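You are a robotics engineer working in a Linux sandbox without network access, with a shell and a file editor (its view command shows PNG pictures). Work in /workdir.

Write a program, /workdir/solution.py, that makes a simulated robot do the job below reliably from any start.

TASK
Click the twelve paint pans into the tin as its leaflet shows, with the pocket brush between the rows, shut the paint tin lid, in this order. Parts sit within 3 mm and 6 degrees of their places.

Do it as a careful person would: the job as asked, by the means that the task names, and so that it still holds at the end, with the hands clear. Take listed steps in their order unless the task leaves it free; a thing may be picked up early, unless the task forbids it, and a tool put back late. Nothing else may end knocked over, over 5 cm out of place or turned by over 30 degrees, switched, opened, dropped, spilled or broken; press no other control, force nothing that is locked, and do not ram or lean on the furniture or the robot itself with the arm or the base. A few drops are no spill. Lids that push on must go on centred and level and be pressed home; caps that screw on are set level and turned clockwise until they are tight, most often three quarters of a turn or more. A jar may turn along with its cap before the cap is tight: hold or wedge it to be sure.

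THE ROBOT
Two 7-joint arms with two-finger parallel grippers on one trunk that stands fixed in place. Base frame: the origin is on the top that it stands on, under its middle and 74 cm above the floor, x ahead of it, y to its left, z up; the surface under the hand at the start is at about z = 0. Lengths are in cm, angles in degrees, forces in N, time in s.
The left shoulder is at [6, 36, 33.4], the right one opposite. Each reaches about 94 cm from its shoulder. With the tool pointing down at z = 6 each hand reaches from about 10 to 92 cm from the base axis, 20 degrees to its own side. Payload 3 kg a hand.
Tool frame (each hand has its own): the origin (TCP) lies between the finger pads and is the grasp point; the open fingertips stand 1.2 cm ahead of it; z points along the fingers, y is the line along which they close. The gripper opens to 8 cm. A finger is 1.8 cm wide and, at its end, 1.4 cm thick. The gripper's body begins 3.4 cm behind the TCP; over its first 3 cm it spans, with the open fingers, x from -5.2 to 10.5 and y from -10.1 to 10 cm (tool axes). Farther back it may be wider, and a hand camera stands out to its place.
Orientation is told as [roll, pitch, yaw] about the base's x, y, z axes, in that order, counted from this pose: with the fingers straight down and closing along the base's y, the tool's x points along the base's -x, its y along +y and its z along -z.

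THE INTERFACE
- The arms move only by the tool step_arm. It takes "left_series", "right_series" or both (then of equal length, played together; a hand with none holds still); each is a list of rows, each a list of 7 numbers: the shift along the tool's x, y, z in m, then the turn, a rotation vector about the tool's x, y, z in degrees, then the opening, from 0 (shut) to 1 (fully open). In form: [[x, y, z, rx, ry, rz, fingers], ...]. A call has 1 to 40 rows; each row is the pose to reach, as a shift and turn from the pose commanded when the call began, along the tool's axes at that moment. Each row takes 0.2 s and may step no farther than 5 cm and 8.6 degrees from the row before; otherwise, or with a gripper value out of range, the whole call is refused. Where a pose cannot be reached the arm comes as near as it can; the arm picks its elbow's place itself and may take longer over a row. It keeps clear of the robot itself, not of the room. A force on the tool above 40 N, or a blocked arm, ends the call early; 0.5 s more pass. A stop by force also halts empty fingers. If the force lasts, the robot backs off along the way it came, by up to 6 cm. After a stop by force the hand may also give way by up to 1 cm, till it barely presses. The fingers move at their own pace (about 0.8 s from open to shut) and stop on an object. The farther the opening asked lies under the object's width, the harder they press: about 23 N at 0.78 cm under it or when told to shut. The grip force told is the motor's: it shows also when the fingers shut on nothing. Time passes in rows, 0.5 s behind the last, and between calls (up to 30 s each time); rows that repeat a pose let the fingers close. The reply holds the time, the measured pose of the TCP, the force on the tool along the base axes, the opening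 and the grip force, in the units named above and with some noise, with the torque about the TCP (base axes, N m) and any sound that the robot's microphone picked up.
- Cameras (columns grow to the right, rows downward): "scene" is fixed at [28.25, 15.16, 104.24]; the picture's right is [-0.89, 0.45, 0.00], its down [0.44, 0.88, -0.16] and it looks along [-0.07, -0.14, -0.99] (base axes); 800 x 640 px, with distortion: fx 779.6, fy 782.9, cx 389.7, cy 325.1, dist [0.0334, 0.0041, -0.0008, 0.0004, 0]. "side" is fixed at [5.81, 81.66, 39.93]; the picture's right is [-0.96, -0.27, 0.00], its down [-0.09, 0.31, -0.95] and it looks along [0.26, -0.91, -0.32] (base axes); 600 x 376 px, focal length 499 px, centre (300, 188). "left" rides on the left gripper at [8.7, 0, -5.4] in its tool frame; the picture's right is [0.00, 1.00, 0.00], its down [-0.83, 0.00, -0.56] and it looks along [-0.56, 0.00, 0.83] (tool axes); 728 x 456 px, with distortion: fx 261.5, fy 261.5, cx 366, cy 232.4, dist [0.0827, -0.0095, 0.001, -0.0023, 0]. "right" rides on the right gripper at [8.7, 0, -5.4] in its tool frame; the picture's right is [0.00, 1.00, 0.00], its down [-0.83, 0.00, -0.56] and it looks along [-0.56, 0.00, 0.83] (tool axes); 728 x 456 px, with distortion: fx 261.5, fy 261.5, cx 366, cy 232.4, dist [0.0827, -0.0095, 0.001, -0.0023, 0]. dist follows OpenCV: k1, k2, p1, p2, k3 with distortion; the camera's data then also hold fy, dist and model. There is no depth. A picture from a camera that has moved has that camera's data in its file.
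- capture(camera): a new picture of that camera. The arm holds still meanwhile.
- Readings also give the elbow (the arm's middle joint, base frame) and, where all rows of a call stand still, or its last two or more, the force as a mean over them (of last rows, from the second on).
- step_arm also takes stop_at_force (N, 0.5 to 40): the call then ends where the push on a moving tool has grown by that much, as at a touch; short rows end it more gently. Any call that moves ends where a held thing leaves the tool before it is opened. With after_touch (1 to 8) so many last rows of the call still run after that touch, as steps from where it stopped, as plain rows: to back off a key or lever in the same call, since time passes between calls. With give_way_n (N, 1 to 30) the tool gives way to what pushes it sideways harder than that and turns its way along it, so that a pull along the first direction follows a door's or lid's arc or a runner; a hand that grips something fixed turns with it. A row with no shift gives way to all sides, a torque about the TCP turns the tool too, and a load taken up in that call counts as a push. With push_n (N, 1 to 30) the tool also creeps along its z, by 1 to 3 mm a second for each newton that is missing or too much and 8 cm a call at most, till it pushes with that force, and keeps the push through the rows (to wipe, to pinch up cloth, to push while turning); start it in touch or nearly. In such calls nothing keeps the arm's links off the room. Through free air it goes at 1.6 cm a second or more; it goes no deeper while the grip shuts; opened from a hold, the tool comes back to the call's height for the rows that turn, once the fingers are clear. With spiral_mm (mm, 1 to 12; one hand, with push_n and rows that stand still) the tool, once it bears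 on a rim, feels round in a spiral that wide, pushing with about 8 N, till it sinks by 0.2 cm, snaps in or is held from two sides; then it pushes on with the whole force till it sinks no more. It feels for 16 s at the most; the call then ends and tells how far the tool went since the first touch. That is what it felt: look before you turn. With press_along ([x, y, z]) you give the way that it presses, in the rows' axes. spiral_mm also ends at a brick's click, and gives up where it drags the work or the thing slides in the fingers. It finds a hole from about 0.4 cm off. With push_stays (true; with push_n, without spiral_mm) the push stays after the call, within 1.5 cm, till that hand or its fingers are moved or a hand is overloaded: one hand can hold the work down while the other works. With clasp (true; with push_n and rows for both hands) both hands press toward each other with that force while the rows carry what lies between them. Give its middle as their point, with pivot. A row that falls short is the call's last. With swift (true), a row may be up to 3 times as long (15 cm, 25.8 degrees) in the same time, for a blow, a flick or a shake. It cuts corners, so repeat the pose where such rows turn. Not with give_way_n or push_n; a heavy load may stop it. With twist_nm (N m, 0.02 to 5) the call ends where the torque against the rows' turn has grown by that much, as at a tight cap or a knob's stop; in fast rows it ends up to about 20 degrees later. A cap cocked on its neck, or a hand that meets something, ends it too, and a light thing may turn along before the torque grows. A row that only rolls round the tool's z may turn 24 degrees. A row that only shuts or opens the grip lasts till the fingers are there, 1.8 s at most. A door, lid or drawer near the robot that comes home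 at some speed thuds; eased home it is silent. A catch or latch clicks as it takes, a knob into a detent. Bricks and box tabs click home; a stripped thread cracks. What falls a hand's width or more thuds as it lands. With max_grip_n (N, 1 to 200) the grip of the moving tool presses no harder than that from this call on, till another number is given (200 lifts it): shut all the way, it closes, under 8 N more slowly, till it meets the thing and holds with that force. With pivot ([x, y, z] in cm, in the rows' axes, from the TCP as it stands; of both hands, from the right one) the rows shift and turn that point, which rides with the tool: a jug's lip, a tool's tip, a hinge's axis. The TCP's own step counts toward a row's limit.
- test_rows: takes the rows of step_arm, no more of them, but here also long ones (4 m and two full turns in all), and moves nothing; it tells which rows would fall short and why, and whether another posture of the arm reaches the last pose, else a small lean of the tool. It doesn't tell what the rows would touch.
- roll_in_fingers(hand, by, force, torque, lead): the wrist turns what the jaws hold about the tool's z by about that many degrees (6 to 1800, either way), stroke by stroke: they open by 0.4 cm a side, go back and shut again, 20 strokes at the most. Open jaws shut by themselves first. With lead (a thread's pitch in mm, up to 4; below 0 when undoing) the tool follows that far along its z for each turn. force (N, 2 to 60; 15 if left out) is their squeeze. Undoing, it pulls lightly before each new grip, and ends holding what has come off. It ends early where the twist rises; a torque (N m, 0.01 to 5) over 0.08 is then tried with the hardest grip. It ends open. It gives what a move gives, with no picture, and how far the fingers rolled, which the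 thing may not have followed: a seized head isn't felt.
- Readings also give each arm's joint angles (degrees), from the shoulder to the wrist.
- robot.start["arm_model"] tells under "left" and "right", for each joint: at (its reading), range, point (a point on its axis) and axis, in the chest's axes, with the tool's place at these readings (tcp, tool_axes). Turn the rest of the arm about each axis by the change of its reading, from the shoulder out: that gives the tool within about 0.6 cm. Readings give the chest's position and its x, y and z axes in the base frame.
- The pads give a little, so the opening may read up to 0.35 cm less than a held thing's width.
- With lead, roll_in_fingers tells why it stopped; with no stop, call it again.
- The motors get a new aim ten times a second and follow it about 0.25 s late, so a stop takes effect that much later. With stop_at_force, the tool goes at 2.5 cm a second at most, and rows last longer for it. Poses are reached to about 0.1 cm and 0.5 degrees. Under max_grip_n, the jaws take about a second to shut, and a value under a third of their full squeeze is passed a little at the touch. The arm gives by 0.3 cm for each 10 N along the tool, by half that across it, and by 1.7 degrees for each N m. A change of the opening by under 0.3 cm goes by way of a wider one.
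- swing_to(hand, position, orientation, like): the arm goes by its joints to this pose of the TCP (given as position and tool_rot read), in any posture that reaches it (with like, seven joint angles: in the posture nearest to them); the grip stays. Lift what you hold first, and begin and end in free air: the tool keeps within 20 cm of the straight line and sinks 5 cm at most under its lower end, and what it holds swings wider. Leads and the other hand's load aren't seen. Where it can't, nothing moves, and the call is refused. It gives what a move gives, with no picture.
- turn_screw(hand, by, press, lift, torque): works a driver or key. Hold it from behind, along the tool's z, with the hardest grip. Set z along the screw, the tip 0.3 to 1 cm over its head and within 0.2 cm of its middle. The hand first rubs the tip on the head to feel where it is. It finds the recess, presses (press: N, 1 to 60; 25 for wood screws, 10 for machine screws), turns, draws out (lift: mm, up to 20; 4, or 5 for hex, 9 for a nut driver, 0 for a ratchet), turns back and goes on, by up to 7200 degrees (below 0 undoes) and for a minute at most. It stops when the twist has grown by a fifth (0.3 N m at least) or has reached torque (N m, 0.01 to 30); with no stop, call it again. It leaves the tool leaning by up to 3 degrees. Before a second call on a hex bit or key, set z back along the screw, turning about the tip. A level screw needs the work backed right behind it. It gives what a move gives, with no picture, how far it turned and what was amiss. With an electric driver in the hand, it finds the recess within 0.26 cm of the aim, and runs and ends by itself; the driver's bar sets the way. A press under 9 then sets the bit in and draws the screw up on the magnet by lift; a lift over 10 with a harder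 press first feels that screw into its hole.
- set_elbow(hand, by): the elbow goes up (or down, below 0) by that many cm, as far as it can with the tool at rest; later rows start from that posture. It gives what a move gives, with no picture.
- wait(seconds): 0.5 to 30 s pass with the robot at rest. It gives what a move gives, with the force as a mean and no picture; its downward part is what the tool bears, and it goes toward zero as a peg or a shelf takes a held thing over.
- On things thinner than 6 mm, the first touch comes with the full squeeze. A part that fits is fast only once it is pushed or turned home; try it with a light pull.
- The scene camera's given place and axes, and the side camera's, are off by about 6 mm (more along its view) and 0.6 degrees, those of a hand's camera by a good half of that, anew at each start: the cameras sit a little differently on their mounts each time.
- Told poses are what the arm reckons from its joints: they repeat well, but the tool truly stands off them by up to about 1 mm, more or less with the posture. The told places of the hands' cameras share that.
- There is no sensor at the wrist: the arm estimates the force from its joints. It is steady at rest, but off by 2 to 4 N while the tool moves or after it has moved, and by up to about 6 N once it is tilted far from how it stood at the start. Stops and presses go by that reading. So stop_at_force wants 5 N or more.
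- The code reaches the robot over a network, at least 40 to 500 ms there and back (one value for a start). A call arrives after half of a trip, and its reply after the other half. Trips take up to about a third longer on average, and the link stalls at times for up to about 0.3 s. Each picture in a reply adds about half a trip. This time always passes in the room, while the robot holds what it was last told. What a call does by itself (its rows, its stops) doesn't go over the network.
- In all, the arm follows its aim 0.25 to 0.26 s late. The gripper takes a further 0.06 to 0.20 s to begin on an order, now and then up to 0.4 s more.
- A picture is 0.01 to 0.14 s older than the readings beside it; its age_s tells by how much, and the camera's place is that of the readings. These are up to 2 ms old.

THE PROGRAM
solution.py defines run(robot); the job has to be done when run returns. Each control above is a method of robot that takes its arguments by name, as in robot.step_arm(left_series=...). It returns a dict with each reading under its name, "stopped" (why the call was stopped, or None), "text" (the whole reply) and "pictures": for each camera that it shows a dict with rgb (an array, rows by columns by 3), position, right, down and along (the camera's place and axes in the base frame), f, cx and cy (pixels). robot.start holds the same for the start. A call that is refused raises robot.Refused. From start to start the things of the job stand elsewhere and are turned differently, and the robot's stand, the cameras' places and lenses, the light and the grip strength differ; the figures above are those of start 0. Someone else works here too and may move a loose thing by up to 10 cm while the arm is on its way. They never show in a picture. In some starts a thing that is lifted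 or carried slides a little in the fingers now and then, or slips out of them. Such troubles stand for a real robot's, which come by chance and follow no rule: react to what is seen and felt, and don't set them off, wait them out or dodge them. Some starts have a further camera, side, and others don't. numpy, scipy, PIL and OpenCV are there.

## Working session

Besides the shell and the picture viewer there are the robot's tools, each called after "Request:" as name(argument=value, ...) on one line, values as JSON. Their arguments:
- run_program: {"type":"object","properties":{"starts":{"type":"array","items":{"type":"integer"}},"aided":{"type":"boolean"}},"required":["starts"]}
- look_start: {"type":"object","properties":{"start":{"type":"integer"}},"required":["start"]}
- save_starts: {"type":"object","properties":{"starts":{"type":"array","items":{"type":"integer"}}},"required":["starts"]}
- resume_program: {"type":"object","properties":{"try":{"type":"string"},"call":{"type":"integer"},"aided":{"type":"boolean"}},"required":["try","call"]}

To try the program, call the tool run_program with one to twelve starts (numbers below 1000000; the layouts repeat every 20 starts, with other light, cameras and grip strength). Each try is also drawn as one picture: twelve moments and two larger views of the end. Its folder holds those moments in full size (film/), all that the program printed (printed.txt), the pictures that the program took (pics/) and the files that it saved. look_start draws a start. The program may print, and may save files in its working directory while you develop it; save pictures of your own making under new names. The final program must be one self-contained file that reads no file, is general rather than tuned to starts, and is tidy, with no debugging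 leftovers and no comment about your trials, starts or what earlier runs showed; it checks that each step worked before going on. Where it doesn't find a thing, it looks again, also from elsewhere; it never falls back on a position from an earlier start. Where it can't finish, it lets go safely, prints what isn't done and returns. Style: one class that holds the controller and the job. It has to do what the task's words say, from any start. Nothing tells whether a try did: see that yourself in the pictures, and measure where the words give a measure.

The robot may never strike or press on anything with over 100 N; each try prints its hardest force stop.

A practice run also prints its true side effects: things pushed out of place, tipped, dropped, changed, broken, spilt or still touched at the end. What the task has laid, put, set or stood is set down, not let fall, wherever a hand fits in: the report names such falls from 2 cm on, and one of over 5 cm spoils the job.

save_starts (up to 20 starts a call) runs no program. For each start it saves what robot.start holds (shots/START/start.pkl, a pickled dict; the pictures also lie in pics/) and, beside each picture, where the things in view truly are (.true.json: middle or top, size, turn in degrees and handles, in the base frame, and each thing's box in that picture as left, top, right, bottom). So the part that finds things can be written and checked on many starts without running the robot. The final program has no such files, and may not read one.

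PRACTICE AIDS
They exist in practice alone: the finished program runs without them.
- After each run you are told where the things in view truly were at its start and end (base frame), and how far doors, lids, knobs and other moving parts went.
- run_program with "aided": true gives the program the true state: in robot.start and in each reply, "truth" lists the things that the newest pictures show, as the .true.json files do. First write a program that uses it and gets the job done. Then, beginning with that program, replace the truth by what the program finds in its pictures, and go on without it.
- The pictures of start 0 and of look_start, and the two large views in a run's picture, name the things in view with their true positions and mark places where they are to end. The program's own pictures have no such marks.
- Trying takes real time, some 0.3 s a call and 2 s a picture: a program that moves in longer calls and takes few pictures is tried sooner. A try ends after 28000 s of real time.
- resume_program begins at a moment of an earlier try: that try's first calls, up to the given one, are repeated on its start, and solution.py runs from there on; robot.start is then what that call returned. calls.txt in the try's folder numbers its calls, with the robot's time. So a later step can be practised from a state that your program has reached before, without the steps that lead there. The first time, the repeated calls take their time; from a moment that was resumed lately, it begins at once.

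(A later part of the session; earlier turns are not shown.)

View /tmp/a.png

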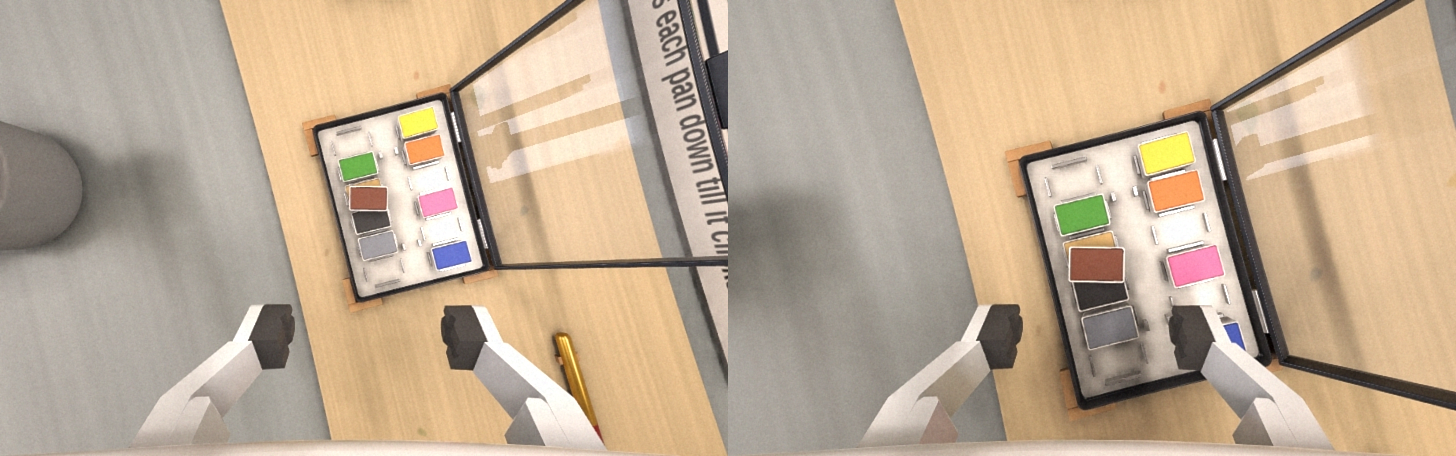

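```bash
cd /workdir; ls; ls dev; wc -l dev/main.py; sed -n 1,420p dev/main.py
```

```text
dev
pics
runs
shots
solution.py
start0
base.py
drop.py
e1.py
e10.py
e11.py
e2.py
e3.py
e4.py
e5.py
e6.py
e7.py
e8.py
e9.py
ed.py
geo.py
log.py
main.py
main_v1.py
main_v2.py
mont.py
off.py
res.py
t1.py
t10.py
t11.py
t12.py
t13.py
t14.py
t15.py
t16.py
t17.py
t18.py
t2.py
t3.py
t4.py
t5.py
t6.py
t7.py
t8.py
t9.py
vis.py
1170 dev/main.py
"""Click twelve paint pans into their tin as its leaflet shows, add the brush, shut the lid.

Lengths are in cm and angles in degrees. A pose is [x, y, z, roll, pitch, yaw]. A thing's pose is
that of its middle, with its x along its length. The tin's pose lies under its middle at z = 0,
with its x toward the hinge. In a hand's pose z points from the fingers to the wrist, and the
camera sits on the side of -x. One hand works at a time while the other is parked.
"""
from collections import Counter
from functools import cache
from itertools import islice, product
from types import SimpleNamespace

import cv2
import numpy as np
from scipy.optimize import linear_sum_assignment
from scipy.spatial.transform import Rotation

# The robot.
SIDES = {"left": 1, "right": -1}
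SHOULDER = np.array([6.0, 36.0, 33.4])
POSE_TO_TOOL = np.diag([-1.0, 1.0, -1.0])
FINGERTIP = 1.2        # how far the fingers reach past the TCP
TRAVEL_Z = 14.0        # an empty hand passes over the open lid at this height
STANDOFF = 11.7        # a hand comes in to a grip along its fingers from this far
PITCH_RANGE = (-28, 48)    # farther, the gripper's body would touch the board

# The paint set.
BOARD_Z, FLOOR_Z, SEATED_Z, RIM_Z, SHUT_LID_Z = 0.8, 1.24, 2.3, 1.9, 2.86
BOARD_X, BOARD_Y = (-10.5, 19.5), 40.0
TIN_HALF = (5.7, 7.6)
ROW_X, SLOT_PITCH, SLOT_LENGTH, DIVIDER_Z = 2.8, 2.22, 3.24, 1.5
HINGE_X, LID_OPEN, LID_TAB = 5.8, 125.0, (12.3, 0.7)
PAN_HALF, BRUSH_HALF = np.array([1.5, 0.95, 0.55]), np.array([6.0, 0.5, 0.5])
HANDLE_X = (-5.85, -0.83) # the brush's red handle; its x points to the gold cap
BRUSH = "brush"
OVERTURNED = {            # half sizes of a pan that shows no paint from above
    "pan upside down": PAN_HALF, "pan on its side": PAN_HALF[[0, 2, 1]], "pan on end": PAN_HALF[[1, 2, 0]],
}
PAINTS = {                # red, green and blue as parts of the board's own colour
    "yellow": (1.19, 1.21, 0.33), "orange": (1.18, 0.69, 0.35), "red": (1.01, 0.31, 0.37),
    "pink": (1.17, 0.63, 1.18), "purple": (0.58, 0.40, 1.10), "blue": (0.32, 0.48, 1.32),
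    "teal": (0.31, 0.89, 1.12), "green": (0.43, 0.86, 0.47), "beige": (1.10, 1.04, 0.84),
    "brown": (0.61, 0.42, 0.42), "grey": (0.69, 0.80, 1.08), "black": (0.31, 0.34, 0.43),
}
WHITE = (0.95, 1.1, 1.45) # a bare face of a pan is paler than this
BOARD_OVER_PAPER = np.array([0.88, 0.76, 0.60])


# ---------------------------------------------------------------------------------- geometry

def matrix(pose):
    return Rotation.from_euler("xyz", pose[3:], degrees=True).as_matrix()


def place(pose, points):
    """Points given in a pose's frame, in the base frame."""
    return np.asarray(points, float) @ matrix(pose).T + pose[:3]


def local(pose, points):
    """Points given in the base frame, in a pose's frame."""
    return (points - pose[:3]) @ matrix(pose)


def at_height(pose, z):
    return np.r_[pose[:2], z, pose[3:]]


def backed(pose, by):
    """A hand's pose drawn back along its fingers."""
    return np.r_[place(pose, [0, 0, by]), pose[3:]]


def wrapped(angle, period=360):
    return (angle + period / 2) % period - period / 2


def along(start, way, step, swing):
    """Poses from start through those of way, at most step cm and swing degrees apart."""
    poses = []
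    for end in way:
        change = np.abs(end - start)
        count = np.ceil(max(np.linalg.norm(change[:3]) / step, change[3:].sum() / swing, 1))
        poses += list(np.linspace(start, end, int(count) + 1)[1:])
        start = end
    return poses


def grid(xs, ys, zs):
    return np.array(list(product(xs, ys, zs)), float)


def spaced(half, step):
    return np.linspace(-half, half, int(2 * half / step) + 2)


def border(half_x, half_y, step, trim):
    """Points on a level rectangle's sides, short of its corners, and their outward normals."""
    ends = grid((-half_x, half_x), spaced(half_y - trim, step), [0])
    sides = grid(spaced(half_x - trim, step), (-half_y, half_y), [0])
    normals = np.vstack([np.sign(ends) * [1, 0, 0], np.sign(sides) * [0, 1, 0]])
    return np.vstack([ends, sides]), normals


def half_size(name):
    return BRUSH_HALF if name == BRUSH else OVERTURNED.get(name, PAN_HALF)


def strain(hand, pose):
    """About how far a pose lies outside the space where that arm moves with its elbow up."""
    side, up = SIDES[hand], matrix(pose)[:, 2]
    arm = pose[:3] + 20.7 * up - SHOULDER * [1, side, 1]
    outward = arm - up * (arm @ up)
    stretch = np.linalg.norm(arm - 8.8 * outward / np.linalg.norm(outward))
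    twist = side * (np.degrees(np.arctan2(arm[1], arm[0])) - pose[5])
    past_trunk = (pose[:3] + 9 * up) @ [-1.15, -side, 0]
    excess = (23.3 - stretch, stretch - 68, past_trunk, (twist - 190) / 10, (-95 - twist) / 10)
    return sum(max(0.0, amount) for amount in excess)


# ------------------------------------------------------------------------------------ vision
# An outline is a solid's edge: for each sample some candidate points, of which the camera sees
# the outermost, and a level normal that points away from the solid.

def tin_outline():
    points, out = border(*TIN_HALF, 0.3, 1.2)
    up = np.array([0, 0, 1.0])
    low = np.vstack([points - 0.29 * out + FLOOR_Z * up, points + BOARD_Z * up])
    high = np.vstack([points - 0.115 * out, points]) + RIM_Z * up
    return np.stack([low, high]), np.vstack([-out, out])


def face_outline(half_x, half_y, z):
    points, out = border(half_x, half_y, 0.2, 0.2)
    return points[None] + [0, 0, z], out


def handle_outline():
    tip, neck = HANDLE_X
    arc = np.radians(np.linspace(-80, 80, 17))
    ring = np.c_[0 * arc, np.sin(arc), np.cos(arc)]
    flanks = grid(np.linspace(tip + 0.8, neck - 0.3, 12), (-1, 1), [0])
    sides = flanks * [1, 0, 0] + 0.5 * (ring[:, None, [0, 2, 1]] * (flanks * [0, 1, 0] + [0, 0, 1]))
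    cuff = np.broadcast_to(0.5 * ring[6:11] + [neck, 0, 0], (len(arc), 5, 3))
    end = grid([tip], (-0.1, 0, 0.1), [0]) + 0.3 * ring[:, None, [0, 0, 1]]
    normals = np.vstack([flanks * [0, 1, 0], [[1, 0, 0]] * 5, [[-1, 0, 0]] * 3])
    return np.concatenate([sides, cuff, end], axis=1), normals


TIN_OUTLINE, HANDLE_OUTLINE = tin_outline(), handle_outline()
PAINT_OUTLINE = face_outline(1.435, 0.885, 0.58)
LEVEL_SLACK = [0.6, 0.6, 0.01, 0, 0, 10]    # for a thing that lies level at a known height


def outline_of(name):
    return HANDLE_OUTLINE if name == BRUSH else PAINT_OUTLINE


def altered(view, **changes):
    return SimpleNamespace(**{**vars(view), **changes})


def camera(view, mount=None):
    """The camera's true place and axes: the told ones, corrected by how it sits on its mount."""
    mount = view.mount if mount is None else mount
    return view.position + mount[:3] @ view.axes, matrix(mount).T @ view.axes


def project(view, points, mount=None):
    eye, axes = camera(view, mount)
    seen = (points - eye) @ axes.T
    x, y = (np.clip(seen[..., k] / np.maximum(seen[..., 2], 0.1), -2, 2) for k in (0, 1))
    k1, k2, p1, p2, k3 = view.distortion
    r = x * x + y * y
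    scale = 1 + r * (k1 + r * (k2 + r * k3))
    bent = np.stack([x * scale + 2 * p1 * x * y + p2 * (r + 2 * x * x),
                     y * scale + 2 * p2 * x * y + p1 * (r + 2 * y * y)], axis=-1)
    return bent @ view.lens[:2, :2] + view.lens[:2, 2]


def land(view, pixels, z):
    """Where the rays through these pixels meet the level z."""
    flat = cv2.undistortPointsIter(pixels.reshape(-1, 1, 2).astype(float), view.lens,
                                   view.distortion, None, None, (3, 30, 1e-4))[:, 0]
    eye, axes = camera(view)
    rays = np.c_[flat, np.ones(len(flat))] @ axes
    return eye + rays * (z - eye[2]) / np.minimum(rays[:, 2:], -1e-3)


def sample(image, pixels):
    pixels = np.atleast_2d(pixels.astype(np.float32).T).T
    return cv2.remap(image, pixels[..., 0], pixels[..., 1], cv2.INTER_CUBIC,
                     borderMode=cv2.BORDER_REPLICATE)


def visible(view, pixels):
    columns, rows = np.clip(np.rint(pixels), 0, np.array(view.hidden.shape[::-1]) - 1).T.astype(int)
    return view.hidden[rows, columns] == 0


def hide(view, corners):
    """Mark what the body with these corners covers in the picture."""
    ahead = corners[(corners - view.position) @ view.axes[2] > 1]
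    if len(ahead):
        hull = cv2.convexHull(np.rint(project(view, ahead)).astype(np.int32))
        cv2.fillConvexPoly(view.hidden, hull, 1)


def contours(mask):
    return cv2.findContours(mask.astype(np.uint8), cv2.RETR_LIST, cv2.CHAIN_APPROX_NONE)[0]


def even_patches(view, least):
    """The contour and colour of each patch of one colour, at ever laxer bounds on evenness."""
    smooth = cv2.GaussianBlur(view.rgb, (0, 0), 0.8)
    slope = np.sqrt((cv2.Sobel(smooth, -1, 1, 0) ** 2 + cv2.Sobel(smooth, -1, 0, 1) ** 2).sum(2)) / 8
    disc = cv2.getStructuringElement(cv2.MORPH_ELLIPSE, (5, 5))
    for bound in (2.5, 4, 6.5, 10):
        even = ((slope < bound) & (view.hidden == 0)).astype(np.uint8)
        count, labels, boxes, _ = cv2.connectedComponentsWithStats(even, connectivity=4)
        for label in range(1, count):
            x, y, width, height, area = boxes[label]
            if least <= area <= 15000:
                patch = labels[y:y + height, x:x + width] == label
                grown = cv2.dilate(np.pad(patch, 3).astype(np.uint8), disc)
                colour = np.median(view.rgb[y:y + height, x:x + width][patch], axis=0)
                yield max(contours(grown), key=len)[:, 0] + [x - 3, y - 3], colour


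def oblong(points):
    """The least rectangle round points: middle, heading, length, width, and how full it is."""
    flat = points[:, :2].astype(np.float32)
    middle, (length, width), heading = cv2.minAreaRect(flat)
    if length < width:
        length, width, heading = width, length, heading + 90
    fill = cv2.contourArea(flat) / max(length * width, 1e-6)
    return np.array(middle), wrapped(heading, 180), length, width, fill


def paint_misfit(colour, board):
    """How unlike each paint a colour is beside the board's, allowing for shade, glare and clipping."""
    shade, glare, _ = grid(np.linspace(0.8, 1.2, 9), np.linspace(0, 0.12, 5), [0]).T[..., None, None]
    lit = np.sqrt((shade * list(PAINTS.values())) ** 2 + glare / BOARD_OVER_PAPER ** 2)
    misfit = np.linalg.norm(np.minimum(lit, 255 / board) - colour / board, axis=2, keepdims=True)
    return (misfit + 0.3 * np.abs(shade - 1) + 0.85 * glare).min(0)[:, 0]


def trace(view, outline, colour, pose, mount, reach):
    """Seek, within reach pixels of an outline, where the picture turns paler than a colour."""
    candidates, normals = outline
    pixels = project(view, place(pose, candidates), mount)
    lengthwise = project(view, place(pose, candidates[0] + 0.02 * np.cross([0, 0, 1], normals)), mount)
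    outside = project(view, place(pose, candidates[0] + 0.02 * normals), mount)
    tangent = lengthwise - pixels[0]
    tangent /= np.linalg.norm(tangent, axis=1, keepdims=True) + 1e-9
    normal = tangent[:, ::-1] * [1, -1]
    normal *= np.sign(((outside - pixels[0]) * normal).sum(1, keepdims=True))
    chosen = (pixels * normal).sum(2).argmax(0), np.arange(len(normals))
    pixels = pixels[chosen]

    steps = np.arange(-reach - 1, reach + 1.1, 0.25)
    lines = pixels[:, None] + steps[:, None] * normal[:, None]
    profile = sum(sample(view.rgb, lines + k * tangent[:, None]) for k in (-1, 0, 1)) / 3
    paler = np.linalg.norm(np.maximum(profile - colour, 0), axis=2)
    rise = paler[:, 4:] - paler[:, :-4]
    best = (rise[:, 2:-2] * (1 - 0.3 * (steps[4:-4] / reach) ** 2)).argmax(1) + 2
    before, peak, after = (rise[chosen[1], best + k] for k in (-2, 0, 2))
    between = np.clip((before - after) / (2 * np.minimum(before - 2 * peak + after, -1e-6)), -1, 1)
    found = pixels + (steps[best + 2] + between / 2)[:, None] * normal
    seen = visible(view, pixels) & visible(view, found)
    keep = seen & (peak > 5)
    return candidates[chosen][keep], found[keep], normal[keep], seen.sum()


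def fit(views, outline, colour, pose, slack, reaches, mount_slack=0.0):
    """Move an outline from a pose till it lies on the edges in the views.

    slack tells how far each number of the pose may be off, 0 holding it. The result has the pose,
    the camera's mount, and the share of the visible outline that lies on an edge.
    """
    prior = np.r_[pose, views[0].mount, 0.42]    # last: pixels by which blur shrinks a dark solid
    slack = np.r_[slack, [mount_slack] * 6, 0.15]
    free = np.flatnonzero(slack)
    guess = prior.copy()
    for reach in reaches:
        edges = [trace(view, outline, colour, guess[:6], guess[6:12], reach) for view in views]

        def misses(trial):
            return np.concatenate([
                ((project(view, place(trial[:6], points), trial[6:12]) - found) * normal).sum(1)
                for view, (points, found, normal, _) in zip(views, edges)]) - trial[12]

        for _ in range(4):
            miss = misses(guess)
            slope = np.array([misses(guess + 1e-3 * np.eye(13)[k]) - miss for k in free]) / 1e-3
            pull = slope * 2 / (1 + (4 * miss / reach) ** 2)
            guess[free] -= np.linalg.solve(pull @ slope.T + np.diag(slack[free] ** -2.0),
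                                           pull @ miss + (guess - prior)[free] / slack[free] ** 2)
    seen = max(sum(edge[3] for edge in edges), 0.35 * len(views) * len(outline[1]))
    agreeing = (np.abs(misses(guess)) < 0.9).sum() / seen
    return SimpleNamespace(pose=guess[:6], mount=guess[6:12], agreeing=agreeing)


class PaintTinJob:
    """The controller and the job. A step that cannot be done raises RuntimeError."""

    def __init__(self, robot):
        self.robot = robot
        self.reading = robot.start
        self.hand = None
        self.aim = {hand: np.r_[robot.start[f"{hand}_position"], robot.start[f"{hand}_tool_rot"]]
                    for hand in SIDES}
        self.opening = {hand: robot.start[f"{hand}_grip_width"] for hand in SIDES}
        self.level = dict.fromkeys(SIDES, 0.0)                # by how much each arm's z reads high
        self.mount = {hand: np.zeros(6) for hand in SIDES}    # how each camera sits on its mount
        self.sideways = {hand: [] for hand in SIDES}          # how far off centre held things appear
        self.sounds = []
        self.tin = None
        self.leaflet = np.zeros((0, 3))    # points on the leaflet, to keep clear of
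        self.slots = {}                    # each thing's place, as a pose in the tin's frame
        self.things = {}                   # each thing's pose as last seen
        self.colours = {}                  # each thing's colour as last seen
        self.nudges = Counter()            # by thing, since it was last taken
        self.failures = Counter()          # by kind of grip
        self.held = None
        self.last_at = None                # where a thing last left the fingers
        self.roll_axis = 0.0               # heading of the axis about which a pan is being rolled
        self.done = set()
        self.lid_shut = False

    # ------------------------------------------------------------------------------ the job

    def run(self):
        try:
            self.get_ready()
            self.fill_tin()
            self.shut_lid()
        except (RuntimeError, self.robot.Refused) as trouble:
            print(f"Stopped: {trouble}")
        try:
            self.set_down()
            self.park()
        except (RuntimeError, self.robot.Refused) as trouble:
            print(f"The hand could not be parked: {trouble}")
        missing = [name for name in [*PAINTS, BRUSH] if name not in self.done]
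        if missing:
            print("Not in place:", ", ".join(missing))
        print("The tin is filled and shut." if self.lid_shut else "The lid is not shut.")

    def get_ready(self):
        for hand in SIDES:
            self.hand = hand
            self.park()
        self.find_tin()
        self.calibrate()
        self.use("left")
        self.calibrate()
        self.read_leaflet()

    def fill_tin(self):
        """Put in the pans, then the brush, going back to whatever a check finds amiss."""
        for names in (list(PAINTS), [*PAINTS, BRUSH]):
            for _ in range(60):
                pending = [name for name in names if name not in self.done]
                if not pending and self.inspect():
                    break
                if pending:
                    self.advance([name for name in pending if name != BRUSH] or pending)
            else:
                raise RuntimeError("too many tries went wrong")

    def advance(self, pending):
        """Bring one of the pending things nearer to its place."""
        found = self.search(pending)
        upright = [name for name in found if name not in OVERTURNED]
        for name in upright:
            if self.almost_in(name) and self.nudges[name] < 3:
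                return self.nudge(name)
        # What lies astray in the tin comes first. An overturned pan waits for room on the board.
        astray = [name for name in found if self.support(self.things[name]) == FLOOR_Z]
        plan = self.choose(astray) or self.choose(upright) or self.choose(found)
        if plan is None:
            raise RuntimeError("no way to take: " + ", ".join(found))
        self.nudges[plan.name] = 0
        if not (self.home_in(plan) and self.take(plan) and self.carry(plan)):
            self.failures[plan.kind] += 1
        elif plan.final:
            self.put_in(plan)
        else:
            self.set_down()

    # ----------------------------------------------------------------------- the controller

    def pose(self):
        """Where the working hand is, its yaw counted on past half a turn like the commanded one."""
        pose = np.r_[self.reading[f"{self.hand}_position"], self.reading[f"{self.hand}_tool_rot"]]
        pose[2] -= self.level[self.hand]
        pose[5] = self.aim[self.hand][5] + wrapped(pose[5] - self.aim[self.hand][5])
        return pose

    def width(self):
        return self.reading[f"{self.hand}_grip_width"]

    def series(self, poses, openings):
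        """The rows that lead through poses, as the argument of step_arm or test_rows."""
        start = self.aim[self.hand]
        axes = matrix(start) @ POSE_TO_TOOL
        rows, turn = [], np.zeros(3)
        for pose, opening in zip(poses, openings):
            before = turn
            turn = Rotation.from_matrix(axes.T @ matrix(pose) @ POSE_TO_TOOL).as_rotvec(degrees=True)
            if np.linalg.norm(turn - before) > 180:    # count on past half a turn
                turn = turn * (1 - 360 / np.linalg.norm(turn))
            rows.append([*(pose[:3] - start[:3]) @ axes / 100, *turn, min(opening / 8, 1)])
        return {f"{self.hand}_series": np.array(rows).tolist()}

    def reaches(self, *way):
        poses = along(self.aim[self.hand], way, 40, 60)
        reply = self.robot.test_rows(**self.series(poses, [self.opening[self.hand]] * len(poses)))
        return "every row is in reach" in reply["text"]
```

```bash
cd /workdir; sed -n 420,800p dev/main.py
```

```text
        return "every row is in reach" in reply["text"]

    def play(self, poses, openings, **options):
        """Run a row for each pose, and tell whether the hand got through them."""
        for first in range(0, len(poses), 20):
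            rows = slice(first, first + 20)
            self.reading = self.robot.step_arm(**self.series(poses[rows], openings[rows]), **options)
            self.aim[self.hand], self.opening[self.hand] = poses[rows][-1], openings[rows][-1]
            self.sounds += [line for line in self.reading["text"].splitlines() if "heard" in line]
            cut_short = self.reading["stopped"] or "out of reach" in self.reading["text"]
            if cut_short or "push_n" in options:
                self.aim[self.hand] = self.pose()
            if cut_short:
                return False
        return True

    def move(self, *way, opening=None, step=4.0, **options):
        poses = along(self.aim[self.hand], way, step, 8)
        opening = self.opening[self.hand] if opening is None else opening
        return self.play(poses, [opening] * len(poses), **options)

    def settle(self):
        """At rest in free air, take out the drift that long ways add to the reckoned position."""
        self.aim[self.hand] = np.r_[self.pose()[:3], self.aim[self.hand][3:]]

    def set_fingers(self, opening):
        self.move(self.aim[self.hand], self.aim[self.hand], opening=opening)

    def rise(self, by):
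        return self.move(at_height(self.aim[self.hand], self.aim[self.hand][2] + by))

    def touch(self, z, force, step=0.15):
        """Go straight down, to z at most, and tell whether something was met on the way."""
        return not self.move(at_height(self.aim[self.hand], z), step=step, stop_at_force=force)

    def way_to(self, pose):
        """An empty hand's way to a pose, over everything on the board."""
        here = self.aim[self.hand]
        if np.abs(pose - here)[[0, 1, 3, 4, 5]].max() < 1:
            return [pose]
        return [at_height(here, max(here[2], TRAVEL_Z)), at_height(pose, max(pose[2], TRAVEL_Z)), pose]

    def travel(self, pose, opening=None):
        """Take the empty hand to a pose if the arm reaches it, and tell whether it got there."""
        way = self.way_to(pose)
        arrived = self.reaches(*way) and self.move(*way, pose, opening=opening)
        if arrived:
            self.settle()
        return arrived

    def visit(self, pose, opening=None):
        """Bring a hand to a pose: the one for which it is easier, else the other."""
        for hand in sorted(SIDES, key=lambda hand: (strain(hand, pose), hand != self.hand)):
            self.use(hand)
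            if self.travel(pose, opening):
                return True
        return False

    def park(self):
        """Take the working hand out to its own side, with the elbow up."""
        side, here = SIDES[self.hand], self.aim[self.hand]
        self.move(at_height(here, np.clip(here[2], TRAVEL_Z, 28)))
        ahead = np.array([44, here[1], 26, 0, 0, 0.0])
        aside = np.array([44, 54 * side, 26, 0, 0, 20.0 * side])
        for _ in range(3):
            if self.move(ahead, aside, opening=8):
                self.reading = self.robot.set_elbow(hand=self.hand, by=20)
                self.aim[self.hand] = self.pose()
                return
            self.reading = self.robot.set_elbow(hand=self.hand, by=20)
            self.aim[self.hand] = self.pose()
        raise RuntimeError(f"the {self.hand} arm does not get out of the way")

    def use(self, hand):
        if hand != self.hand:
            self.park()
            self.hand = hand

    def look(self, mask_fingers=True):
        """A view through the working hand's camera."""
        self.settle()
        picture = self.robot.capture(camera=self.hand)["pictures"][self.hand]
        view = SimpleNamespace(
            rgb=picture["rgb"].astype(np.float32),
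            hidden=np.pad(np.zeros(np.subtract(picture["rgb"].shape[:2], 6), np.uint8), 3,
                          constant_values=1),
            position=np.subtract(picture["position"], [0, 0, self.level[self.hand]]),
            axes=np.array([picture["right"], picture["down"], picture["along"]], float),
            lens=np.array([[picture["f"], 0, picture["cx"]],
                           [0, picture.get("fy", picture["f"]), picture["cy"]], [0, 0, 1]], float),
            distortion=np.array(picture.get("dist", np.zeros(5)), float),
            mount=self.mount[self.hand])
        if mask_fingers:
            self.hide_fingers(view)
        return view

    def hide_fingers(self, view):
        gap = self.width() / 2
        finger = np.vstack([grid((-1.1, 1.1), (gap - 0.1, gap + 1.7), [-FINGERTIP - 0.1]),
                            grid((-2.0, 2.0), (gap - 0.1, gap + 3.6), [3.4])])
        for side in (1, -1):
            hide(view, place(self.pose(), finger * [1, side, 1]))

    # ------------------------------------------------------------------------------- seeing

    def by_tin(self, x, y, z, roll=0.0, pitch=0.0, yaw=0.0):
        """A pose given in the tin's frame."""
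        return np.r_[place(self.tin, [x, y, z]), roll, pitch, yaw + self.tin[5]]

    def goal(self, name):
        return self.by_tin(*self.slots[name])

    def offset(self, name):
        """How far a thing is shifted and turned from its place."""
        off = self.things[name] - self.goal(name)
        return np.linalg.norm(off[:2]), abs(wrapped(off[5], 360 if name == BRUSH else 180))

    def almost_in(self, name):
        """Whether a thing lies so near its place that it can be slid in."""
        shift, turn = self.offset(name)
        if name == BRUSH:
            return abs(local(self.tin, self.things[name][:3])[0]) < 0.8 and shift < 1.6 and turn < 10
        return shift < 0.7 and turn < 12 and self.things[name][2] + PAN_HALF[2] < SEATED_Z + 0.6

    def support(self, point):
        """The height of the tin's floor, the board or the table under a point."""
        x, y, _ = local(self.tin, np.r_[point[:2], 0])
        if abs(x) < TIN_HALF[0] + 0.3 and abs(y) < TIN_HALF[1] + 0.3:
            return FLOOR_Z
        return BOARD_Z if BOARD_X[0] < x < BOARD_X[1] and abs(y) < BOARD_Y else 0.0

    def find_tin(self):
        """Look about for a pale oblong of the tin's size inside a dark wall."""
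        for x, y in product((36, 50), (-5, -25, 15)):
            if not self.visit(np.array([x, y, 25, 0, 20, 0.0]), opening=8):
                continue
            view = self.look()
            for bound in range(60, 220, 20):
                for contour in contours(cv2.GaussianBlur(view.rgb[..., 2], (0, 0), 1) > bound):
                    if len(contour) < 150:
                        continue
                    middle, heading, length, width, fill = oblong(land(view, contour, FLOOR_Z))
                    if abs(length - 14.6) < 1.3 and abs(width - 10.8) < 1.3 and fill > 0.85:
                        pose = np.r_[middle, 0, 0, 0, wrapped(heading + 90, 180)]
                        tin = fit([view], TIN_OUTLINE, 0, pose, [1, 1, 0.5, 0, 0, 5], (6, 3, 2))
                        if tin.agreeing > 0.6:
                            self.tin = at_height(tin.pose, 0)
                            return
        raise RuntimeError("the tin was not found")

    def calibrate(self):
        """Feel the height of the tin's rim, then find from views of the tin how the camera sits."""
        side = SIDES[self.hand]
        x, y = 1.0, -side * (TIN_HALF[1] - 0.1)
        rim = RIM_Z + FINGERTIP
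        if not self.travel(self.by_tin(x, y, rim + 1), opening=0) or not self.touch(rim - 1, 6):
            raise RuntimeError("the tin's rim was not felt")
        error = self.pose()[2] - rim
        self.level[self.hand] += error
        self.aim[self.hand] = self.aim[self.hand] - [0, 0, error, 0, 0, 0]
        self.rise(2)

        views, tin = [], None
        for pose in (self.by_tin(2, -3 * side, 9), self.by_tin(-1, -3 * side, 10, yaw=-90 * side),
                     self.by_tin(-1, -3 * side, 10, yaw=-180 * side),
                     self.by_tin(6, -16 * side, 15, pitch=20)):
            if self.travel(pose, opening=8):
                views.append(self.look())
                tin = fit(views, TIN_OUTLINE, 0, self.tin, [0.5, 0.5, 0, 0, 0, 1], (24, 12, 6, 3, 2), 0.35)
                self.tin = tin.pose
                for view in views:
                    view.mount = self.mount[self.hand] = tin.mount
        if len(views) < 3 or tin.agreeing < 0.6:
            raise RuntimeError(f"the {self.hand} camera does not agree with the tin's shape")

    def refit_tin(self, view):
        """Measure the tin anew: it has play in its blocks, and the arm's error shifts with its pose."""
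        covered = altered(view, hidden=view.hidden.copy())
        for name, pose in self.things.items():
            hide(covered, place(pose, grid(*((-half, half) for half in half_size(name) + 0.15))))
        tin = fit([covered], TIN_OUTLINE, 0, self.tin, [0.3, 0.3, 0.05, 0, 0, 1], (7, 4, 2))
        if tin.agreeing > 0.55:
            self.tin = at_height(tin.pose, 0)
        return tin.agreeing > 0.55

    def read_leaflet(self):
        """Learn each thing's place from the leaflet that stands behind the tin, lid side up."""
        for x, y, pitch in ((10, 0, -35), (13, 8, -40), (13, -8, -40), (8, 0, -45)):
            if self.visit(self.by_tin(x, y, 26, pitch=pitch), opening=8) \
                    and self.read_patches(self.look()):
                return
        raise RuntimeError("the leaflet could not be read")

    def read_patches(self, view):
        paper = np.percentile(view.rgb[view.hidden == 0], 95, axis=0)
        middles, misfits = [], []
        for contour, colour in even_patches(view, 300):
            middle, _, length, width, fill = oblong(contour)
            if fill > 0.8 and length < 2.2 * width and colour.min() < 0.75 * paper.min() \
                    and all(np.linalg.norm(middle - other) > 10 for other in middles):
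                middles.append(middle)
                misfits.append(paint_misfit(colour, paper * BOARD_OVER_PAPER))
        if len(middles) < len(PAINTS):
            return False
        patches = np.array(middles)[linear_sum_assignment(np.array(misfits).T)[1]]

        # The camera is upside down: the row by the lid is the lower one, and +y is to the right.
        by_height = np.argsort(-patches[:, 1])
        order = np.concatenate([row[np.argsort(-patches[row, 0])] for row in np.split(by_height, 2)])
        cells = grid((1, -1), np.arange(2.5, -3, -1), [0])
        printed = cells * [4.9, 5.5, 0]
        _, turn, shift = cv2.solvePnP(printed, patches[order], view.lens, view.distortion)
        expected = cv2.projectPoints(printed, turn, shift, view.lens, view.distortion)[0][:, 0]
        if np.abs(expected - patches[order]).max() > 6:
            return False
        eye, axes = camera(view)
        sheet = grid(np.arange(-14, 20), spaced(22, 1.5), [0])
        self.leaflet = (sheet @ cv2.Rodrigues(turn)[0].T + shift.T) @ axes + eye

        for index, (row, column, _) in zip(order, cells):
            self.slots[list(PAINTS)[index]] = (ROW_X * row, SLOT_PITCH * column, SEATED_Z - PAN_HALF[2])
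        drawn = cv2.projectPoints(grid([0], (-10.5, 10.5), [0]), turn, shift, view.lens, view.distortion)
        right_end, left_end = sample(cv2.blur(view.rgb, (7, 5)), drawn[0])[:, 0, 1]
        self.slots[BRUSH] = (0, 0, FLOOR_Z + BRUSH_HALF[2], 0, 0, 90 if left_end > right_end else -90)
        return True

    def board_colour(self, view, near):
        """The board's colour in a view, taken from round about a point."""
        spots = grid(np.arange(BOARD_X[0] + 1, BOARD_X[1], 1.5), spaced(BOARD_Y - 1, 1.5), [BOARD_Z])
        spots = place(self.tin, spots[(np.abs(spots[:, 1]) > 9) | (spots[:, 0] < -7)])
        spots = spots[visible(view, project(view, spots))]
        if len(spots) == 0:
            return np.median(view.rgb, axis=(0, 1))
        nearest = spots[np.argsort(np.linalg.norm(spots - near, axis=1))[:90]]
        return np.median(sample(view.rgb, project(view, nearest)[None])[0], axis=0)

    def measure_pan(self, views, pose, colour):
        """A pan lies flat on the board or the tin's floor if it seems to, else at any height and tilt."""
        start = np.r_[pose[:2], self.support(pose) + PAN_HALF[2], 0, 0, pose[5]]
        flat = fit(views, PAINT_OUTLINE, colour, start, LEVEL_SLACK, (4, 2, 2))
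        loose = fit(views, PAINT_OUTLINE, colour, pose, [0.6, 0.6, 0.3 * len(views), 5, 5, 10], (6, 3, 2))
        raised = len(views) > 1 and loose.pose[2] > start[2] + 0.3
        better = flat.agreeing < (loose.agreeing if raised else 0.75)
        return loose if better and loose.agreeing > 0.8 else flat

    def measure_brush(self, views, pose, colour):
        """The brush shows its height poorly, so it is taken to rest on what lies under its middle."""
        obstacles = self.obstacles(but=BRUSH)
        for _ in range(2):
            under = obstacles[(np.abs(local(at_height(pose, 0), obstacles)) < [2.5, 0.7, 3.5]).all(1), 2]
            start = at_height(pose, max([self.support(pose), *under]) + BRUSH_HALF[2])
            brush = fit(views, HANDLE_OUTLINE, colour, start, LEVEL_SLACK, (9, 4, 2))
            pose = brush.pose
        return brush

    @staticmethod
    def measure_overturned(views, name, pose, colour):
        """A white face is paler than what lies round it, so its edges are sought in negatives."""
        negatives = [altered(view, rgb=255 - view.rgb) for view in views]
        slack = [0.6, 0.6, 0.2 * len(views), 3, 3, 10]
        return fit(negatives, face_outline(*OVERTURNED[name]), 255 - colour, pose, slack, (6, 3, 2))

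    def measure(self, views, name):
        pose, colour = self.things[name], self.colours[name]
        if name in OVERTURNED:
            return self.measure_overturned(views, name, pose, colour)
        return (self.measure_brush if name == BRUSH else self.measure_pan)(views, pose, colour)

    def footprint(self, view, contour, top):
        """A contour as an oblong, for a thing with its top so high above whatever it lies on."""
        z = top + self.support(land(view, contour.mean(axis=0), BOARD_Z + top)[0])
        return (z, *oblong(land(view, contour, z)))

    def scan(self, view, overturned=False):
        """Note the things that a view shows from near enough, with one overturned pan at most."""
        for corners in (self.lid(), self.leaflet):
            hide(view, corners)
        sights = [*self.pans_in(view), *self.brushes_in(view),
                  *(self.overturned_in(view) if overturned else ())]
        for _, name, pose, colour in sorted(sights, key=lambda sight: sight[0]):
            ray = view.position - pose[:3]
            near = np.linalg.norm(ray) < min(33, 2 * ray[2]) and pose[0] > 9
            seated = any(np.linalg.norm((pose - self.things[other])[:3]) < 0.6 for other in self.done)
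            if near and not seated and name not in self.done:
                if name in OVERTURNED:
                    self.forget_overturned()
                self.things[name], self.colours[name] = pose, colour

    def forget_overturned(self):
        for name in OVERTURNED:
            self.things.pop(name, None)

    def pans_in(self, view):
        taken = []
        for contour, colour in even_patches(view, 40):
            z, middle, heading, length, width, fill = self.footprint(view, contour, 2 * PAN_HALF[2])
            if not (2.1 < length < 3.6 and 1.0 < width < 2.3 and fill > 0.75) \
                    or any(np.linalg.norm(middle - other) < 1 for other in taken):
                continue
            pose = np.r_[middle, z - PAN_HALF[2], 0, 0, heading]
            misfit = paint_misfit(colour, self.board_colour(view, pose[:3]))
            if misfit.min() > min(0.28, np.sort(misfit)[1] - 0.07):
                continue
            name = list(PAINTS)[misfit.argmin()]
            pan = self.measure_pan([view], pose, colour)
            edge, out = PAINT_OUTLINE
            rim = sample(view.rgb, project(view, place(pan.pose, edge[0] + 0.05 * out))[None])[0]
            if pan.agreeing > 0.7 and np.mean(rim[:, 2] > colour.min() + 12) > 0.55:
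                taken.append(middle)
                yield pan.agreeing - misfit.min(), name, pan.pose, colour

    def overturned_in(self, view):
        """White faces of a pan's size, those near the hand scoring best."""
        for (contour, colour), (name, half) in product(even_patches(view, 40), OVERTURNED.items()):
            z, middle, heading, length, width, fill = self.footprint(view, contour, 2 * half[2])
            misfit = np.hypot(length / 2 / half[0] - 0.94, width / 2 / half[1] - 0.94)
            heading = self.roll_axis + wrapped(heading - self.roll_axis, 180)
            pose = np.r_[middle, z - half[2], 0, 0, heading]
            if misfit > 0.24 or fill < 0.77 or (colour / self.board_colour(view, pose[:3]) < WHITE).any():
                continue
            behind = land(view, contour.mean(axis=0), FLOOR_Z)[0]
            if self.support(behind) == FLOOR_Z and not self.covers_divider(view, pose, half):
                continue
            face = self.measure_overturned([view], name, pose, colour)
            if face.agreeing > 0.65:
                away = np.linalg.norm(middle - self.pose()[:2])
                yield face.agreeing - misfit - half[2] / 4 - away / 20, name, face.pose, colour

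    def covers_divider(self, view, pose, half):
        """Whether a white face hides one of the tin's dividers, as an empty slot's floor does not."""
        rows = np.array([[-ROW_X], [ROW_X]])
        dividers = np.vstack([
            grid((rows + [-0.6, 0, 0.6]).ravel(), SLOT_PITCH * np.arange(-3, 4), [DIVIDER_Z]),
            grid((rows + [-SLOT_LENGTH / 2, SLOT_LENGTH / 2]).ravel(), SLOT_PITCH * np.arange(-2.5, 3),
                 [DIVIDER_Z])])
        on_face = land(view, project(view, place(self.tin, dividers)), pose[2] + half[2])
        return (np.abs(local(pose, on_face))[:, :2] < half[:2] - 0.3).all(1).any()

    def brushes_in(self, view):
        red, green, blue = cv2.split(cv2.GaussianBlur(view.rgb, (0, 0), 0.8))
        handle = (green < 0.55 * red) & (green < 1.5 * blue + 8) & (view.hidden == 0)
        for contour in contours(cv2.morphologyEx(handle.astype(np.uint8), cv2.MORPH_CLOSE, np.ones((3, 3)))):
            z, middle, heading, length, width, _ = self.footprint(view, contour[:, 0], BRUSH_HALF[2])
            if not (4.0 < length < 6.8 and 0.5 < width < 1.9):
                continue
            poses = [np.r_[place(np.r_[middle, z, 0, 0, yaw], [-np.mean(HANDLE_X), 0, 0]), 0, 0, yaw]
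                     for yaw in (heading, wrapped(heading + 180))]
            caps = [self.colour_along(view, pose, 0.0, 5.0) for pose in poses]
            pose = poses[int(np.argmin([cap[2] / (cap[0] + 1) for cap in caps]))]
            colour = self.colour_along(view, pose, HANDLE_X[0] + 1, HANDLE_X[1] - 1)
            brush = self.measure_brush([view], pose, colour)
            if brush.agreeing > 0.6:
                yield brush.agreeing, BRUSH, brush.pose, colour

    @staticmethod
    def colour_along(view, pose, start, end):
        """The colour of the strip from start to end along a thing's middle."""
        strip = place(pose, grid(np.linspace(start, end, 12), (-0.2, 0, 0.2), [0]))
        return np.median(sample(view.rgb, project(view, strip)[None])[0], axis=0)

    def search(self, names):
        """Look over the board, from one place after another, for these things. Returns what is found."""
        stands = [(6, 0, 15), (6, -18, 15), (6, 18, 15), (13, -20, 17), (13, 20, 17), (8, -32, 17),
                  (8, 32, 17), (2, -10, 17), (2, 10, 17), (14, 0, 22), (6, -18, 21), (6, 18, 21)]
        if self.last_at is not None:
            x, y, _ = local(self.tin, self.last_at)
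            aside = (0, -4, 4)[sum(self.failures.values()) % 3]    # a new angle after each failure
            stands = [(x + 6, y + aside, 14), *sorted(stands, key=lambda stand: abs(stand[1] - y))]
        for stand in stands:
            if sum(name in self.things for name in [*names, *OVERTURNED]) >= len(names):
                break
            if self.visit(self.by_tin(*stand, pitch=20), opening=8):
                self.scan(self.look(), overturned=self.last_at is not None and BRUSH not in names)
        if all(name in self.things for name in names):
            self.forget_overturned()
        found = [name for name in [*names, *OVERTURNED] if name in self.things]
        if not found:
            raise RuntimeError("not found: " + ", ".join(names))
        return found

    def inspect(self):
```

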